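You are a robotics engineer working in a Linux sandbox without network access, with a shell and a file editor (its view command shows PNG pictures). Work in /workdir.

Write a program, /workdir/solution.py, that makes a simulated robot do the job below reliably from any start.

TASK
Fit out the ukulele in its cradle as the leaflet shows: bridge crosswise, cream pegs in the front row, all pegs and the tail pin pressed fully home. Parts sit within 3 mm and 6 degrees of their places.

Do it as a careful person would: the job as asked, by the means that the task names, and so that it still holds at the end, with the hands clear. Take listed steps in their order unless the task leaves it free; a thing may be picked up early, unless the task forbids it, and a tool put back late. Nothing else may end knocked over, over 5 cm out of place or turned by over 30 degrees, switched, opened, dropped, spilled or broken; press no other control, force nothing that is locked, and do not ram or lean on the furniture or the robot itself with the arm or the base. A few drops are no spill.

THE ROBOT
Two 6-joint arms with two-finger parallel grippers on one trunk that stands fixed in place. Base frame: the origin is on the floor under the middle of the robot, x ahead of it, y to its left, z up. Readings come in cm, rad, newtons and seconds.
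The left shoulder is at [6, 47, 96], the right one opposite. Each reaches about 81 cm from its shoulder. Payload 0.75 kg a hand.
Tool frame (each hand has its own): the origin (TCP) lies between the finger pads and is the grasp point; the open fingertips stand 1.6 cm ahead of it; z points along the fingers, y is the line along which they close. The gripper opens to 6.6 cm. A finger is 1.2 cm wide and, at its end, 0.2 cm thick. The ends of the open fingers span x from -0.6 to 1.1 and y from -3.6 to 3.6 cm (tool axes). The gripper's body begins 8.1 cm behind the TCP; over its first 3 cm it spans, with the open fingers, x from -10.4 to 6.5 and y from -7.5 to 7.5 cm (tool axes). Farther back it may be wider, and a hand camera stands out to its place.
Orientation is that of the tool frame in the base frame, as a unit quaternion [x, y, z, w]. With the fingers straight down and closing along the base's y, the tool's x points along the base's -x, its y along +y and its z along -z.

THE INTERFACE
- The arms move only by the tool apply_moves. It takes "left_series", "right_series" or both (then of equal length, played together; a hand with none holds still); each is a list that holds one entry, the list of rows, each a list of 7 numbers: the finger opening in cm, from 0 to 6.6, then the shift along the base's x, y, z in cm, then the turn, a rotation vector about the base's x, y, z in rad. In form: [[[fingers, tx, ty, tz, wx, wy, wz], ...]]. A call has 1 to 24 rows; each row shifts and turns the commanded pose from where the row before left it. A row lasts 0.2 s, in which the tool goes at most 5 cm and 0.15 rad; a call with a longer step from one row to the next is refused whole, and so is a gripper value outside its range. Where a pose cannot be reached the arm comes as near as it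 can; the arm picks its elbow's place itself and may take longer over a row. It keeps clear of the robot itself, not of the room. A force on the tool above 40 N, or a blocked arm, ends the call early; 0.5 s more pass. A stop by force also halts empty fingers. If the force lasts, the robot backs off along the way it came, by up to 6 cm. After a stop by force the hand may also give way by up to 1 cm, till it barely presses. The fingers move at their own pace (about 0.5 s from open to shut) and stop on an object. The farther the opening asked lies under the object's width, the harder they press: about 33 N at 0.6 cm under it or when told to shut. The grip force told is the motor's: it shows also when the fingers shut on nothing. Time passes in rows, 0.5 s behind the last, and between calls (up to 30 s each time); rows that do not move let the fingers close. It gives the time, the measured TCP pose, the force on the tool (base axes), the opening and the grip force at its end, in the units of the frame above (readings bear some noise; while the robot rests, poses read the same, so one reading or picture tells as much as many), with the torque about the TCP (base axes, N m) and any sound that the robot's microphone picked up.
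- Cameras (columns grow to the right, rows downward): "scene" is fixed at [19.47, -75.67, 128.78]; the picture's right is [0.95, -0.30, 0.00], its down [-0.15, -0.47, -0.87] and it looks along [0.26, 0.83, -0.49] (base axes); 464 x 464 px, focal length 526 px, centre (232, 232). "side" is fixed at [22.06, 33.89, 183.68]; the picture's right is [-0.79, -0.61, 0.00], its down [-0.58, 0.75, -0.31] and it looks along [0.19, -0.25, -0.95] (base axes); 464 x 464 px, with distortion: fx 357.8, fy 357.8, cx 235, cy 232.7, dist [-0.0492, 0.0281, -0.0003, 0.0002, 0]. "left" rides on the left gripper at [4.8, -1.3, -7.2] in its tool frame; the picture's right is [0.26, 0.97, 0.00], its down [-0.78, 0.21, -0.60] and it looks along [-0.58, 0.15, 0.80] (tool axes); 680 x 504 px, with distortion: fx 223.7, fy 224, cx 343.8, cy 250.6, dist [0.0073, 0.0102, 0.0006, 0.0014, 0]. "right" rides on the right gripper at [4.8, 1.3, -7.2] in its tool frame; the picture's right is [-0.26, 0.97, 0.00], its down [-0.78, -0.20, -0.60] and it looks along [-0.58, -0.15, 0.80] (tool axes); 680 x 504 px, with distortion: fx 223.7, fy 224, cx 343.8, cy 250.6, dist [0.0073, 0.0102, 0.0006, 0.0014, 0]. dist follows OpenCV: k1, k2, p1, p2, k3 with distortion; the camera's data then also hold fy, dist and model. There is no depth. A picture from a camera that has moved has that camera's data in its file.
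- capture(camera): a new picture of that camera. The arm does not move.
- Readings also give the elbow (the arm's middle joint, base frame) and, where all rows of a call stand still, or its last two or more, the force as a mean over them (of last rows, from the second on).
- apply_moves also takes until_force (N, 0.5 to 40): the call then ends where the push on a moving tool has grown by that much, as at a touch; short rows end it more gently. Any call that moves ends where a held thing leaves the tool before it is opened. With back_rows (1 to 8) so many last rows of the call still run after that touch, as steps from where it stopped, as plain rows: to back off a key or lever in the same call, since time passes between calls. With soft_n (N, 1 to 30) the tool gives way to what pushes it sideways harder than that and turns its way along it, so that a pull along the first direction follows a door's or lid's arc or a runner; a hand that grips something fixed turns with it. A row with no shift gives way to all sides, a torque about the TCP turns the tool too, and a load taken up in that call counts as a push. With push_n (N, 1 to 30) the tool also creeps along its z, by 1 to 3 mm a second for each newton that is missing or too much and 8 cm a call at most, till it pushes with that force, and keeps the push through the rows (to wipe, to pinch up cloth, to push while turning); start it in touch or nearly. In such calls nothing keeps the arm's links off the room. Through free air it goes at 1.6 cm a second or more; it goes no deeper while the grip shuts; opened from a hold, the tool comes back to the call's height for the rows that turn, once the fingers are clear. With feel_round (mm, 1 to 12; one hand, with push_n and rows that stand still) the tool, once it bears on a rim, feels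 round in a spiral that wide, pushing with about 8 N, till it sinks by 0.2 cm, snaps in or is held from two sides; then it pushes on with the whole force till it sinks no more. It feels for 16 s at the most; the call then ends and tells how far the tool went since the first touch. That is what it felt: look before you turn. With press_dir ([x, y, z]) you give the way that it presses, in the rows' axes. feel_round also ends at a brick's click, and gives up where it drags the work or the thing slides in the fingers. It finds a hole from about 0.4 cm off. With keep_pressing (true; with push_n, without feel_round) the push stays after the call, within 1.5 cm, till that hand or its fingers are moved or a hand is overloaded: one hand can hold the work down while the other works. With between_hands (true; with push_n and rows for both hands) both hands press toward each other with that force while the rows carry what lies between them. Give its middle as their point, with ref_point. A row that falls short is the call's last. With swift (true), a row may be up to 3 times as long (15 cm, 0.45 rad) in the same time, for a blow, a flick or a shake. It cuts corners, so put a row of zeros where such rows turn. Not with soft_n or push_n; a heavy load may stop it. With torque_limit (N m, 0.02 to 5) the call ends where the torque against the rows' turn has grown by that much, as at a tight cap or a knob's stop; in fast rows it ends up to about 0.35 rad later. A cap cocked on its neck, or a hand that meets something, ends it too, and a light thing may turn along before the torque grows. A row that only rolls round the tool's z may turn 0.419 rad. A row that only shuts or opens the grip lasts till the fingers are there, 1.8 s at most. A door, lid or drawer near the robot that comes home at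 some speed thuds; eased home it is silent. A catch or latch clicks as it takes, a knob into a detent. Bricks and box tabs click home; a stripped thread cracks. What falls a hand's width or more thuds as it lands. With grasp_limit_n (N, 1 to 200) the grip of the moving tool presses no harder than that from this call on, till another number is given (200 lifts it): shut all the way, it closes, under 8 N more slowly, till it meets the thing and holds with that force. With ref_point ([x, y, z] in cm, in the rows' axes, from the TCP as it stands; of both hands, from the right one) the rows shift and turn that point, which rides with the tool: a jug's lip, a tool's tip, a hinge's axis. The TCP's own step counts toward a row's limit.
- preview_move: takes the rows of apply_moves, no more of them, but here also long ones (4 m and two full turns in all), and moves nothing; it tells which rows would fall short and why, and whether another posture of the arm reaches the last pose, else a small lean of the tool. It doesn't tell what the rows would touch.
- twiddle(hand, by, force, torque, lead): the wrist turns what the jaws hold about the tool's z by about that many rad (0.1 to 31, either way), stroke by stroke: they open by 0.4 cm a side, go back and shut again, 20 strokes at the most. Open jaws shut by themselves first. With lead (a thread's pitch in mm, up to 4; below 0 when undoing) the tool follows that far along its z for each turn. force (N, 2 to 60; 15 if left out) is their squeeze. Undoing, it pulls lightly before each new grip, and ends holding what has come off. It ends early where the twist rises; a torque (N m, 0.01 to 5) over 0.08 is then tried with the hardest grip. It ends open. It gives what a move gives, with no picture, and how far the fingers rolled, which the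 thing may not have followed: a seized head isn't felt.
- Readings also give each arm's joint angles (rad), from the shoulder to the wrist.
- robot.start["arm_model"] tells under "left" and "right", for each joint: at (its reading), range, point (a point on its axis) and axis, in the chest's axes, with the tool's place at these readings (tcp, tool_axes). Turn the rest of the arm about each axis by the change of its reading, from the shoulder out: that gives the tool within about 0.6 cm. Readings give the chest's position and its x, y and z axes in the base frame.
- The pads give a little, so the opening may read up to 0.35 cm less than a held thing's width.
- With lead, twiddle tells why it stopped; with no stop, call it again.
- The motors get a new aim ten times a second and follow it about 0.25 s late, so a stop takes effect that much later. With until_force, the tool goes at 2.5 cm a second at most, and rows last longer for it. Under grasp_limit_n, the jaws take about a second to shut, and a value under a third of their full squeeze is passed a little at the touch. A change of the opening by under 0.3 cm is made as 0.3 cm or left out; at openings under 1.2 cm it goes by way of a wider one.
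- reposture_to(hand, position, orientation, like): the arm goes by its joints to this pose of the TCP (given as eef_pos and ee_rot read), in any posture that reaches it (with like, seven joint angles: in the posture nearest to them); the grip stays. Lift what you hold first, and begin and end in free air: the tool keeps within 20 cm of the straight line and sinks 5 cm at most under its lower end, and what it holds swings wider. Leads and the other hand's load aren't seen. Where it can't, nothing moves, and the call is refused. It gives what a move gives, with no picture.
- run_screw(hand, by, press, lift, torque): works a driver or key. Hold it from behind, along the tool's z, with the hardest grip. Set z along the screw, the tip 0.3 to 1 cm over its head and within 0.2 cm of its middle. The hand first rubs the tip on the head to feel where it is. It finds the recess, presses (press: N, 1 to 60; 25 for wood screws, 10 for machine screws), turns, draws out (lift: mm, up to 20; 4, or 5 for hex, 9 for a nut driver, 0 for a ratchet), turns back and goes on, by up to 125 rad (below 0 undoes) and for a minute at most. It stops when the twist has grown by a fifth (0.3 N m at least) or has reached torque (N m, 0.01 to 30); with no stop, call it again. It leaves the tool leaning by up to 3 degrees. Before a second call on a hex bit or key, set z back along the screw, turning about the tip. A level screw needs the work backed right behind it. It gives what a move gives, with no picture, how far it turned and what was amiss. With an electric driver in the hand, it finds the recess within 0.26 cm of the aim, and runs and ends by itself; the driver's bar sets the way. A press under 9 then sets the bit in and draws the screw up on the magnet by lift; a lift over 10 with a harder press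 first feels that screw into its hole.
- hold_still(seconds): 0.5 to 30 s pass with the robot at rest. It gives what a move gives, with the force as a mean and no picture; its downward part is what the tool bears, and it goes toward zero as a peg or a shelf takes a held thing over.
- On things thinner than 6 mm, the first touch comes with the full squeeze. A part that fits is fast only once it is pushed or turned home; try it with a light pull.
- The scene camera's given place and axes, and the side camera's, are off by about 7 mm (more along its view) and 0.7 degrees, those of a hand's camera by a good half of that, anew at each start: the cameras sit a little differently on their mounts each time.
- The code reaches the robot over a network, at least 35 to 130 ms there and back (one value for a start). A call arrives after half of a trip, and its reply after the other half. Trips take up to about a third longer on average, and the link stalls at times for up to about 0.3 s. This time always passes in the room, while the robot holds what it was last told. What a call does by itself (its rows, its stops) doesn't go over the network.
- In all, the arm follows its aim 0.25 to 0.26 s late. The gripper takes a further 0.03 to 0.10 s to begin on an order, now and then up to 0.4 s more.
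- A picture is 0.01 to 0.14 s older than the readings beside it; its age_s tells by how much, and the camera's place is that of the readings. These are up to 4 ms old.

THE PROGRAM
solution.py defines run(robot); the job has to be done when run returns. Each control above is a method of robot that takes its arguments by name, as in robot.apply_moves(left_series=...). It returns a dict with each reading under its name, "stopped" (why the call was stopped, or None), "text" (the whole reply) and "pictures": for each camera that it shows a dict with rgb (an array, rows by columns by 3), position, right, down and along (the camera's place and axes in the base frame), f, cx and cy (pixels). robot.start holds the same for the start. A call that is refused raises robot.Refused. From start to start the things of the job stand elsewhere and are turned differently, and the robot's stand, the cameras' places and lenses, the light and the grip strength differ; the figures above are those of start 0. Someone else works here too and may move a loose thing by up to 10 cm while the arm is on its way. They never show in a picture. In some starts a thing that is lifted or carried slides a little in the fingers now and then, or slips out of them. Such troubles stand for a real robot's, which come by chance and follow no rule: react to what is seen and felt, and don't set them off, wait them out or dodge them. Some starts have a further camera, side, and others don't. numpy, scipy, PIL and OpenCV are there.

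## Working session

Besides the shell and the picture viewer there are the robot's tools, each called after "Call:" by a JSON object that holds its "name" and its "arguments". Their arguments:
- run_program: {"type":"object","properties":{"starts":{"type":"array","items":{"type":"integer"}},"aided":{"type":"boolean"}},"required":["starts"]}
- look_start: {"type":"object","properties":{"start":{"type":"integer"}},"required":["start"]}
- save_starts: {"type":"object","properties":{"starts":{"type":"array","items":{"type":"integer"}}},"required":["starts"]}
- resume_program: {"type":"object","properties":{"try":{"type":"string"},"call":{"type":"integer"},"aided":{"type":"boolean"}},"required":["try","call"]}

Start 0 reads:
time: 0.0
left_eef_pos: [26.46, 11.99, 108.5]
left_ee_rot: [0.0, 1.0, 0.006, -0.004]
left_contact_force: [-0.4, -0.7, 0.5]
left_torque: [-0.02, 0.0, -0.03]
left_width: 6.6
left_grip_force: 0.0
left_joint angles: [1.042, 0.175, 0.0, 1.262, 0.0, 1.717, 1.042]
left_elbow: [11.59, 37.41, 124.51]
right_eef_pos: [26.8, -11.15, 107.6]
right_ee_rot: [-0.001, 1.0, -0.004, -0.002]
right_contact_force: [-0.8, -0.5, -0.3]
right_torque: [0.02, -0.01, 0.01]
right_width: 6.6
right_grip_force: 0.0
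right_joint angles: [1.045, 0.202, 0.0, 1.255, 0.0, 1.695, 1.044]
right_elbow: [11.88, -36.69, 124.18]
chest position: [0.01, 0.01, 96.0]
chest axes: [[1.0, 0.0, 0.0], [0.0, 1.0, 0.0], [0.0, 0.0, 1.0]]
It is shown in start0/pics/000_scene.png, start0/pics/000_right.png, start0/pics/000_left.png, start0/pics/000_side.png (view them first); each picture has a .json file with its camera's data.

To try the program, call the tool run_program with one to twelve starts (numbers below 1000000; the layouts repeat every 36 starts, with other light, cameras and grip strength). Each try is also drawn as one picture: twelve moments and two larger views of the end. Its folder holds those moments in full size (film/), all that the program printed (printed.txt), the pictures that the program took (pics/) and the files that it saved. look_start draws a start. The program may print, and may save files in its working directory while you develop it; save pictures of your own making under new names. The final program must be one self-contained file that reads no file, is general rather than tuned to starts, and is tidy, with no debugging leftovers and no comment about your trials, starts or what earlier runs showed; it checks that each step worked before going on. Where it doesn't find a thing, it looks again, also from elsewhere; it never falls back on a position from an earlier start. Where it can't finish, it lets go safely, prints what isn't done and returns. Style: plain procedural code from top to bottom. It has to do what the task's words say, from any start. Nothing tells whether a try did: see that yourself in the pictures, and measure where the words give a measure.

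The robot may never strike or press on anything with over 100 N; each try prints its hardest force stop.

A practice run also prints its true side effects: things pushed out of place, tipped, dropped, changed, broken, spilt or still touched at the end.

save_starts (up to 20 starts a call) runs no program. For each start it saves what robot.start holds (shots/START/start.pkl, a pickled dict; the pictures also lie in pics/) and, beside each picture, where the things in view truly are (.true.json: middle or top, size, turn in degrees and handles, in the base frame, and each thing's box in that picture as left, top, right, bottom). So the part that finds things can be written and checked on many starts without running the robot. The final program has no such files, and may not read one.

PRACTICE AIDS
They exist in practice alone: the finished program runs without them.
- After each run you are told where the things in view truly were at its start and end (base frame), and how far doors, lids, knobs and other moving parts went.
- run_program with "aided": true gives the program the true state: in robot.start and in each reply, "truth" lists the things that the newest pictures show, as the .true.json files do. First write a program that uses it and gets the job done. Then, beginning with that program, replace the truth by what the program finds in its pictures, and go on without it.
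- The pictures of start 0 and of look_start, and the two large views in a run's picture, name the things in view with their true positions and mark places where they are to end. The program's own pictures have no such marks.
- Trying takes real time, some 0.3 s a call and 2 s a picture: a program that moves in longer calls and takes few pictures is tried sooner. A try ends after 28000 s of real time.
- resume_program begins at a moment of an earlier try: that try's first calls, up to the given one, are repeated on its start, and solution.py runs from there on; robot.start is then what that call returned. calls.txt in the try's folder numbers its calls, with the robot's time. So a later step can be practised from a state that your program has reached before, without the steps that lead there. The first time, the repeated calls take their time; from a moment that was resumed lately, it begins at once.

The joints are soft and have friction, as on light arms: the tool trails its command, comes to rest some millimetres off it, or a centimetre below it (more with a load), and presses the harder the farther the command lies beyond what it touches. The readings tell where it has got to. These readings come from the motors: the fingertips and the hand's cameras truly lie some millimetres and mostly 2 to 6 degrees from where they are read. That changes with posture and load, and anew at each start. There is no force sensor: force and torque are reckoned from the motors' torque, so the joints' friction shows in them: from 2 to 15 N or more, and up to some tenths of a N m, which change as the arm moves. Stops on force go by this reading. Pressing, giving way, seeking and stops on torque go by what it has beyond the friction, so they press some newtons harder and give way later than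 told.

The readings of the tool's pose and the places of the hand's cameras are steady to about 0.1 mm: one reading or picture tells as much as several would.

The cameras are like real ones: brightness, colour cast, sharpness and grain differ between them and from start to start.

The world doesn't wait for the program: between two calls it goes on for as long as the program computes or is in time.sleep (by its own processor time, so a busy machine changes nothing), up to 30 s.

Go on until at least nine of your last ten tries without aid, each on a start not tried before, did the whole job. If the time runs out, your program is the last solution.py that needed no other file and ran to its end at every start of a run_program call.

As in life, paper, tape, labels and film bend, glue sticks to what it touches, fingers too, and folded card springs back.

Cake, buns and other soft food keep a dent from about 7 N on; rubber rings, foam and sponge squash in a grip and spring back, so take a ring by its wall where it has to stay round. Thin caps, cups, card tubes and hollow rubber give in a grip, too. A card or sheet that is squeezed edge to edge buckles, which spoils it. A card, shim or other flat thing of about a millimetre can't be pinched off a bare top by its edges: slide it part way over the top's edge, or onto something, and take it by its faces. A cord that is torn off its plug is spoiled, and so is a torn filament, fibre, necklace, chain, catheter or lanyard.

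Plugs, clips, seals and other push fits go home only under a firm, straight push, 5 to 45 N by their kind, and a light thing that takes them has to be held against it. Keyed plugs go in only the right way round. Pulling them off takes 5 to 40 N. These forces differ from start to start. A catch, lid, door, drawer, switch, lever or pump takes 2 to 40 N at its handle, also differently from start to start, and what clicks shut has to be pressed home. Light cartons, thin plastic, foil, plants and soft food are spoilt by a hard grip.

```bash
cd /workdir; ls -laR . | head -50; cat start0/pics/*.json; nproc; free -g; python3 -c "import cv2, scipy, numpy; print(cv2.__version__, scipy.__version__, numpy.__version__)"
```

```text
.:
total 16
drwxr-xr-x  4 agent agent 4096 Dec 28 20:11 .
drwxr-xr-x 22 root  root  4096 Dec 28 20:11 ..
drwxr-xr-x  2 agent agent 4096 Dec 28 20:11 pics
drwxr-xr-x  3 agent agent 4096 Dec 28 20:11 start0

./pics:
total 8
drwxr-xr-x 2 agent agent 4096 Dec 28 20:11 .
drwxr-xr-x 4 agent agent 4096 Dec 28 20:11 ..

./start0:
total 12
drwxr-xr-x 3 agent agent 4096 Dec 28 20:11 .
drwxr-xr-x 4 agent agent 4096 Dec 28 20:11 ..
drwxr-xr-x 2 agent agent 4096 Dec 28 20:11 pics

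./start0/pics:
total 1720
drwxr-xr-x 2 agent agent   4096 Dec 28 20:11 .
drwxr-xr-x 3 agent agent   4096 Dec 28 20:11 ..
-rw-r--r-- 1 agent agent    270 Jan  1  1970 000_left.json
-rw-r--r-- 1 agent agent 521812 Jan  1  1970 000_left.png
-rw-r--r-- 1 agent agent    274 Jan  1  1970 000_right.json
-rw-r--r-- 1 agent agent 499471 Jan  1  1970 000_right.png
-rw-r--r-- 1 agent agent    197 Jan  1  1970 000_scene.json
-rw-r--r-- 1 agent agent 396320 Jan  1  1970 000_scene.png
-rw-r--r-- 1 agent agent    273 Jan  1  1970 000_side.json
-rw-r--r-- 1 agent agent 311461 Jan  1  1970 000_side.png
{"position": [21.74, 10.64, 115.76], "right": [-0.2569, 0.9664, 0.014], "down": [0.78, 0.1988, 0.5934], "along": [0.5707, 0.1633, -0.8048], "f": 223.7, "cx": 343.8, "cy": 250.6, "fy": 224.0, "dist": [0.0073, 0.0102, 0.0006, 0.0014, 0], "model": "radial", "age_s": 0.047}{"position": [21.94, -9.78, 114.92], "right": [0.2531, 0.9674, -0.0102], "down": [0.7795, -0.1976, 0.5944], "along": [0.573, -0.1583, -0.8041], "f": 223.7, "cx": 343.8, "cy": 250.6, "fy": 224.0, "dist": [0.0073, 0.0102, 0.0006, 0.0014, 0], "model": "radial", "age_s": 0.023}{"position": [19.47, -75.67, 128.78], "right": [0.9528, -0.3037, 0.0], "down": [-0.1503, -0.4716, -0.8689], "along": [0.2639, 0.8279, -0.4949], "f": 525.5, "cx": 232.0, "cy": 232.0, "age_s": 0.103}{"position": [22.06, 33.89, 183.68], "right": [-0.789, -0.6144, 0.0], "down": [-0.5837, 0.7495, -0.3122], "along": [0.1918, -0.2464, -0.95], "f": 357.8, "cx": 235.0, "cy": 232.7, "fy": 357.8, "dist": [-0.0492, 0.0281, -0.0003, 0.0002, 0], "model": "radial", "age_s": 0.096}2
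               total        used        free      shared  buff/cache   available
Mem:               3           0           3           0           0           3
Swap:              0           0           0
4.12.0 1.16.1 2.3.5
```

View /workdir/start0/pics/000_scene.png

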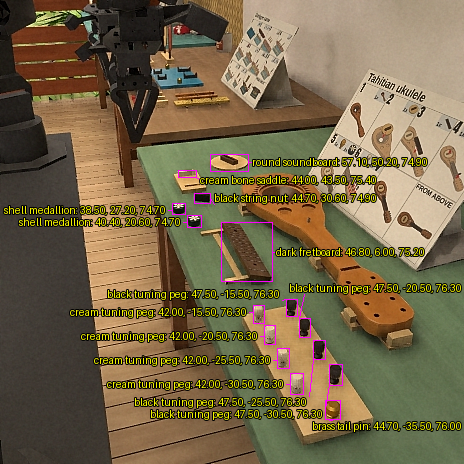

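View /workdir/start0/pics/000_right.png

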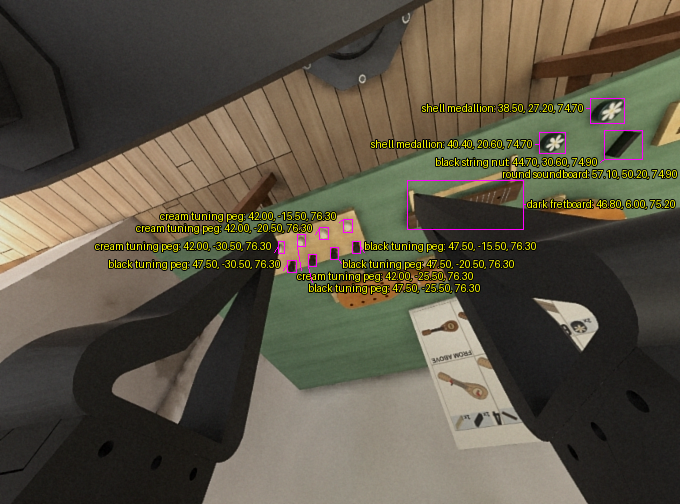

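View /workdir/start0/pics/000_left.png

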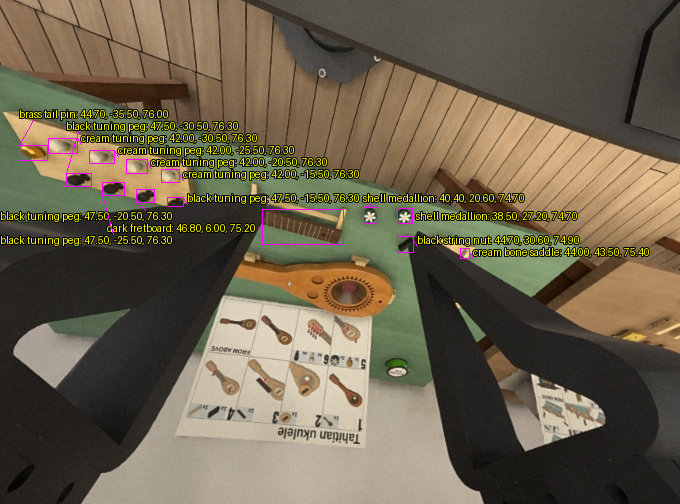

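View /workdir/start0/pics/000_side.png

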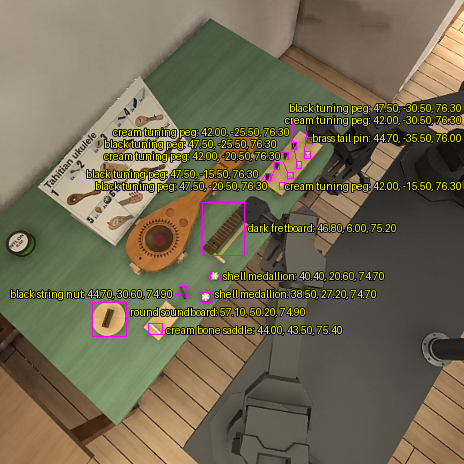

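Call:
{"name": "save_starts", "arguments": {"starts": [0,1,2,3,4,5,6,7,8,9,10,11,12,13,14,15,16,17,18,19]}}

```text
shots/0: start.pkl, pics/000_scene.true.json, pics/000_right.true.json, pics/000_left.true.json, pics/000_side.true.json
shots/1: start.pkl, pics/000_scene.true.json, pics/000_right.true.json, pics/000_left.true.json, pics/000_side.true.json
shots/2: start.pkl, pics/000_scene.true.json, pics/000_right.true.json, pics/000_left.true.json, pics/000_side.true.json
shots/3: start.pkl, pics/000_scene.true.json, pics/000_right.true.json, pics/000_left.true.json, pics/000_side.true.json
shots/4: start.pkl, pics/000_scene.true.json, pics/000_right.true.json, pics/000_left.true.json, pics/000_side.true.json
shots/5: start.pkl, pics/000_scene.true.json, pics/000_right.true.json, pics/000_left.true.json, pics/000_side.true.json
shots/6: start.pkl, pics/000_scene.true.json, pics/000_right.true.json, pics/000_left.true.json, pics/000_side.true.json
shots/7: start.pkl, pics/000_scene.true.json, pics/000_right.true.json, pics/000_left.true.json, pics/000_side.true.json
shots/8: start.pkl, pics/000_scene.true.json, pics/000_right.true.json, pics/000_left.true.json, pics/000_side.true.json
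shots/9: start.pkl, pics/000_scene.true.json, pics/000_right.true.json, pics/000_left.true.json, pics/000_side.true.json
shots/10: start.pkl, pics/000_scene.true.json, pics/000_right.true.json, pics/000_left.true.json, pics/000_side.true.json
shots/11: start.pkl, pics/000_scene.true.json, pics/000_right.true.json, pics/000_left.true.json, pics/000_side.true.json
shots/12: start.pkl, pics/000_scene.true.json, pics/000_right.true.json, pics/000_left.true.json, pics/000_side.true.json
shots/13: start.pkl, pics/000_scene.true.json, pics/000_right.true.json, pics/000_left.true.json, pics/000_side.true.json
shots/14: start.pkl, pics/000_scene.true.json, pics/000_right.true.json, pics/000_left.true.json, pics/000_side.true.json
shots/15: start.pkl, pics/000_scene.true.json, pics/000_right.true.json, pics/000_left.true.json, pics/000_side.true.json
shots/16: start.pkl, pics/000_scene.true.json, pics/000_right.true.json, pics/000_left.true.json, pics/000_side.true.json
shots/17: start.pkl, pics/000_scene.true.json, pics/000_right.true.json, pics/000_left.true.json, pics/000_side.true.json
shots/18: start.pkl, pics/000_scene.true.json, pics/000_right.true.json, pics/000_left.true.json, pics/000_side.true.json
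shots/19: start.pkl, pics/000_scene.true.json, pics/000_right.true.json, pics/000_left.true.json, pics/000_side.true.json
```

Call:
{"name": "save_starts", "arguments": {"starts": [20,21,22,23,24,25,26,27,28,29,30,31,32,33,34,35,36,37,38,39]}}

```text
shots/20: start.pkl, pics/000_scene.true.json, pics/000_right.true.json, pics/000_left.true.json, pics/000_side.true.json
shots/21: start.pkl, pics/000_scene.true.json, pics/000_right.true.json, pics/000_left.true.json, pics/000_side.true.json
shots/22: start.pkl, pics/000_scene.true.json, pics/000_right.true.json, pics/000_left.true.json, pics/000_side.true.json
shots/23: start.pkl, pics/000_scene.true.json, pics/000_right.true.json, pics/000_left.true.json, pics/000_side.true.json
shots/24: start.pkl, pics/000_scene.true.json, pics/000_right.true.json, pics/000_left.true.json, pics/000_side.true.json
shots/25: start.pkl, pics/000_scene.true.json, pics/000_right.true.json, pics/000_left.true.json, pics/000_side.true.json
shots/26: start.pkl, pics/000_scene.true.json, pics/000_right.true.json, pics/000_left.true.json, pics/000_side.true.json
shots/27: start.pkl, pics/000_scene.true.json, pics/000_right.true.json, pics/000_left.true.json, pics/000_side.true.json
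shots/28: start.pkl, pics/000_scene.true.json, pics/000_right.true.json, pics/000_left.true.json, pics/000_side.true.json
shots/29: start.pkl, pics/000_scene.true.json, pics/000_right.true.json, pics/000_left.true.json, pics/000_side.true.json
shots/30: start.pkl, pics/000_scene.true.json, pics/000_right.true.json, pics/000_left.true.json, pics/000_side.true.json
shots/31: start.pkl, pics/000_scene.true.json, pics/000_right.true.json, pics/000_left.true.json, pics/000_side.true.json
shots/32: start.pkl, pics/000_scene.true.json, pics/000_right.true.json, pics/000_left.true.json, pics/000_side.true.json
shots/33: start.pkl, pics/000_scene.true.json, pics/000_right.true.json, pics/000_left.true.json, pics/000_side.true.json
shots/34: start.pkl, pics/000_scene.true.json, pics/000_right.true.json, pics/000_left.true.json, pics/000_side.true.json
shots/35: start.pkl, pics/000_scene.true.json, pics/000_right.true.json, pics/000_left.true.json, pics/000_side.true.json
shots/36: start.pkl, pics/000_scene.true.json, pics/000_right.true.json, pics/000_left.true.json, pics/000_side.true.json
shots/37: start.pkl, pics/000_scene.true.json, pics/000_right.true.json, pics/000_left.true.json, pics/000_side.true.json
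shots/38: start.pkl, pics/000_scene.true.json, pics/000_right.true.json, pics/000_left.true.json, pics/000_side.true.json
shots/39: start.pkl, pics/000_scene.true.json, pics/000_right.true.json, pics/000_left.true.json, pics/000_side.true.json
```

```bash
cd /workdir; ls -R shots/0; cat shots/0/pics/000_side.true.json; echo; python3 -c "
import pickle
s=pickle.load(open('shots/0/start.pkl','rb'))
for k,v in s.items():
    if k=='pictures':
        for c,p in v.items(): print(c,{a:(b if a!='rgb' else b.shape) for a,b in p.items()})
    else: print(k,repr(v))
"
```

```text
shots/0:
pics
start.pkl

shots/0/pics:
000_left.json
000_left.png
000_left.true.json
000_right.json
000_right.png
000_right.true.json
000_scene.json
000_scene.png
000_scene.true.json
000_side.json
000_side.png
000_side.true.json
{"time_s": 0.0, "things": [{"name": "round soundboard", "centre": [57.1, 50.2, 74.9], "size": [10.0, 10.0, 1.8], "yaw": 24.0, "tilt": 0, "foot_top_z": [74.0, 75.8], "box": [92, 302, 126, 336]}, {"name": "cream bone saddle", "centre": [44.0, 43.5, 75.4], "size": [0.4, 4.4, 1.9], "yaw": -90.0, "tilt": 0, "foot_top_z": [74.5, 76.4], "box": [148, 323, 162, 334]}, {"name": "black string nut", "centre": [44.7, 30.6, 74.9], "size": [0.8, 3.6, 1.8], "yaw": -119.0, "tilt": 0, "foot_top_z": [74.0, 75.8], "box": [179, 286, 186, 299]}, {"name": "dark fretboard", "centre": [46.8, 6.0, 75.2], "size": [20.4, 4.2, 0.9], "yaw": -92.0, "tilt": 18, "foot_top_z": [74.0, 76.3], "box": [202, 202, 244, 255]}, {"name": "shell medallion", "centre": [38.5, 27.2, 74.7], "size": [2.8, 2.8, 1.4], "yaw": 134.0, "tilt": 0, "foot_top_z": [74.0, 75.4], "box": [201, 292, 211, 302]}, {"name": "shell medallion", "centre": [40.4, 20.6, 74.7], "size": [2.8, 2.8, 1.4], "yaw": 155.0, "tilt": 0, "foot_top_z": [74.0, 75.4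], "box": [210, 271, 219, 281]}, {"name": "cream tuning peg", "centre": [42.0, -15.5, 76.3], "size": [1.6, 1.6, 3.9], "yaw": -90.0, "tilt": 0, "foot_top_z": [74.4, 78.3], "box": [279, 182, 284, 189]}, {"name": "cream tuning peg", "centre": [42.0, -20.5, 76.3], "size": [1.6, 1.6, 3.9], "yaw": -90.0, "tilt": 0, "foot_top_z": [74.4, 78.3], "box": [287, 172, 293, 178]}, {"name": "cream tuning peg", "centre": [42.0, -25.5, 76.3], "size": [1.6, 1.6, 3.9], "yaw": -90.0, "tilt": 0, "foot_top_z": [74.4, 78.3], "box": [296, 161, 301, 168]}, {"name": "cream tuning peg", "centre": [42.0, -30.5, 76.3], "size": [1.6, 1.6, 3.9], "yaw": -90.0, "tilt": 0, "foot_top_z": [74.4, 78.3], "box": [304, 151, 310, 158]}, {"name": "black tuning peg", "centre": [47.5, -15.5, 76.3], "size": [1.6, 1.6, 3.9], "yaw": -90.0, "tilt": 0, "foot_top_z": [74.4, 78.3], "box": [265, 173, 270, 180]}, {"name": "black tuning peg", "centre": [47.5, -20.5, 76.3], "size": [1.6, 1.6, 3.9], "yaw": -90.0, "tilt": 0, "foot_top_z": [74.4, 78.3], "box": [274, 162, 279, 169]}, {"name": "black tuning peg", "centre": [47.5, -25.5, 76.3], "size": [1.6, 1.6, 3.9], "yaw": -90.0, "tilt": 0, "foot_top_z": [74.4, 78.3], "box": [283, 152, 288, 159]}, {"name": "black tuning peg", "centre": [47.5, -30.5, 76.3], "size": [1.6, 1.6, 3.9], "yaw": -90.0, "tilt": 0, "foot_top_z": [74.4, 78.3], "box": [291, 142, 296, 149]}, {"name": "brass tail pin", "centre": [44.7, -35.5, 76.0], "size": [1.8, 1.8, 3.2], "yaw": -90.0, "tilt": 0, "foot_top_z": [74.4, 77.6], "box": [305, 137, 311, 143]}]}
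stopped None
text 'time: 0.0\nleft_eef_pos: [26.46, 11.99, 108.5]\nleft_ee_rot: [0.0, 1.0, 0.006, -0.004]\nleft_contact_force: [-0.4, -0.7, 0.5]\nleft_torque: [-0.02, 0.0, -0.03]\nleft_width: 6.6\nleft_grip_force: 0.0\nleft_joint angles: [1.042, 0.175, 0.0, 1.262, 0.0, 1.717, 1.042]\nleft_elbow: [11.59, 37.41, 124.51]\nright_eef_pos: [26.8, -11.15, 107.6]\nright_ee_rot: [-0.001, 1.0, -0.004, -0.002]\nright_contact_force: [-0.8, -0.5, -0.3]\nright_torque: [0.02, -0.01, 0.01]\nright_width: 6.6\nright_grip_force: 0.0\nright_joint angles: [1.045, 0.202, 0.0, 1.255, 0.0, 1.695, 1.044]\nright_elbow: [11.88, -36.69, 124.18]\nchest position: [0.01, 0.01, 96.0]\nchest axes: [[1.0, 0.0, 0.0], [0.0, 1.0, 0.0], [0.0, 0.0, 1.0]]'
time 0.0
left_eef_pos [26.46, 11.99, 108.5]
left_ee_rot [0.0, 1.0, 0.006, -0.004]
left_contact_force [-0.4, -0.7, 0.5]
left_torque [-0.02, 0.0, -0.03]
left_width 6.6
left_grip_force 0.0
left_joint angles [1.042, 0.175, 0.0, 1.262, 0.0, 1.717, 1.042]
left_elbow [11.59, 37.41, 124.51]
right_eef_pos [26.8, -11.15, 107.6]
right_ee_rot [-0.001, 1.0, -0.004, -0.002]
right_contact_force [-0.8, -0.5, -0.3]
right_torque [0.02, -0.01, 0.01]
right_width 6.6
right_grip_force 0.0
right_joint angles [1.045, 0.202, 0.0, 1.255, 0.0, 1.695, 1.044]
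right_elbow [11.88, -36.69, 124.18]
chest position [0.01, 0.01, 96.0]
chest axes [[1.0, 0.0, 0.0], [0.0, 1.0, 0.0], [0.0, 0.0, 1.0]]
scene {'position': array([ 19.47, -75.67, 128.78]), 'right': array([ 0.9528, -0.3037,  0.    ]), 'down': array([-0.1503, -0.4716, -0.8689]), 'along': array([ 0.2639,  0.8279, -0.4949]), 'f': 525.5, 'cx': 232.0, 'cy': 232.0, 'age_s': 0.103, 'rgb': (464, 464, 3)}
right {'position': array([ 21.94,  -9.78, 114.92]), 'right': array([ 0.2531,  0.9674, -0.0102]), 'down': array([ 0.7795, -0.1976,  0.5944]), 'along': array([ 0.573 , -0.1583, -0.8041]), 'f': 223.7, 'cx': 343.8, 'cy': 250.6, 'fy': 224.0, 'dist': array([0.0073, 0.0102, 0.0006, 0.0014, 0.    ]), 'model': 'radial', 'age_s': 0.023, 'rgb': (504, 680, 3)}
left {'position': array([ 21.74,  10.64, 115.76]), 'right': array([-0.2569,  0.9664,  0.014 ]), 'down': array([0.78  , 0.1988, 0.5934]), 'along': array([ 0.5707,  0.1633, -0.8048]), 'f': 223.7, 'cx': 343.8, 'cy': 250.6, 'fy': 224.0, 'dist': array([0.0073, 0.0102, 0.0006, 0.0014, 0.    ]), 'model': 'radial', 'age_s': 0.047, 'rgb': (504, 680, 3)}
side {'position': array([ 22.06,  33.89, 183.68]), 'right': array([-0.789 , -0.6144,  0.    ]), 'down': array([-0.5837,  0.7495, -0.3122]), 'along': array([ 0.1918, -0.2464, -0.95  ]), 'f': 357.8, 'cx': 235.0, 'cy': 232.7, 'fy': 357.8, 'dist': array([-0.0492,  0.0281, -0.0003,  0.0002,  0.    ]), 'model': 'radial', 'age_s': 0.096, 'rgb': (464, 464, 3)}
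arm_model {'left': {'at': [1.04231, 0.17523, 0.0, 1.26257, 0.00017, 1.71775, 1.04144], 'range': [[-3.05433, 3.05433], [-1.81514, 1.22173], [0.0, 0.0], [0.03491, 3.10669], [-3.05433, 3.05433], [-1.8326, 2.19911], [-3.05433, 3.05433]], 'point': [[6.0, 47.0, -4.8], [6.0, 47.0, 0.0], [6.0, 47.0, 0.0], [11.59, 37.42, 28.5], [21.59, 20.3, 31.15], [26.59, 11.74, 32.48], [26.51, 11.87, 22.0]], 'axis': [[0.0, 0.0, -1.0], [0.8635, 0.5043, 0.0], [0.0, 0.0, 0.0], [0.8635, 0.5043, 0.0], [-0.4998, 0.8559, -0.1325], [0.8635, 0.5043, -0.0001], [0.0072, -0.012, 0.9999]], 'slides': [False, False, False, False, False, False, False], 'tcp': [26.45, 11.98, 12.51], 'tool_axes': [[-1.0, -0.0001, 0.0064], [0.0, 0.9999, 0.012], [-0.0064, 0.012, -0.9999]]}, 'right': {'at': [1.0458, 0.20193, 0.0, 1.25576, -0.00017, 1.69471, 1.04283], 'range': [[-3.05433, 3.05433], [-1.81514, 1.22173], [0.0, 0.0], [0.03491, 3.10669], [-3.05433, 3.05433], [-1.8326, 2.19911], [-3.05433, 3.05433]], 'point': [[6.0, -47.0, -4.81], [6.0, -47.0, 0.0], [6.0, -47.0, 0.0], [11.94, -36.74, 28.2], [21.9, -19.55, 30.45], [26.88, -10.95, 31.58], [26.83, -11.05, 21.11]], 'axis': [[0.0, 0.0, 1.0], [-0.8653, 0.5012, 0.0], [0.0, 0.0, 0.0], [-0.8653, 0.5012, 0.0], [0.498, 0.8598, 0.1128], [-0.8653, 0.5013, -0.0002], [-0.0052, -0.0095, -0.9999]], 'slides': [False, False, False, False, False, False, False], 'tcp': [26.79, -11.14, 11.61], 'tool_axes': [[-1.0, -0.0021, 0.0044], [-0.0021, 1.0, -0.0094], [-0.0044, -0.0095, -0.9999]]}}
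```

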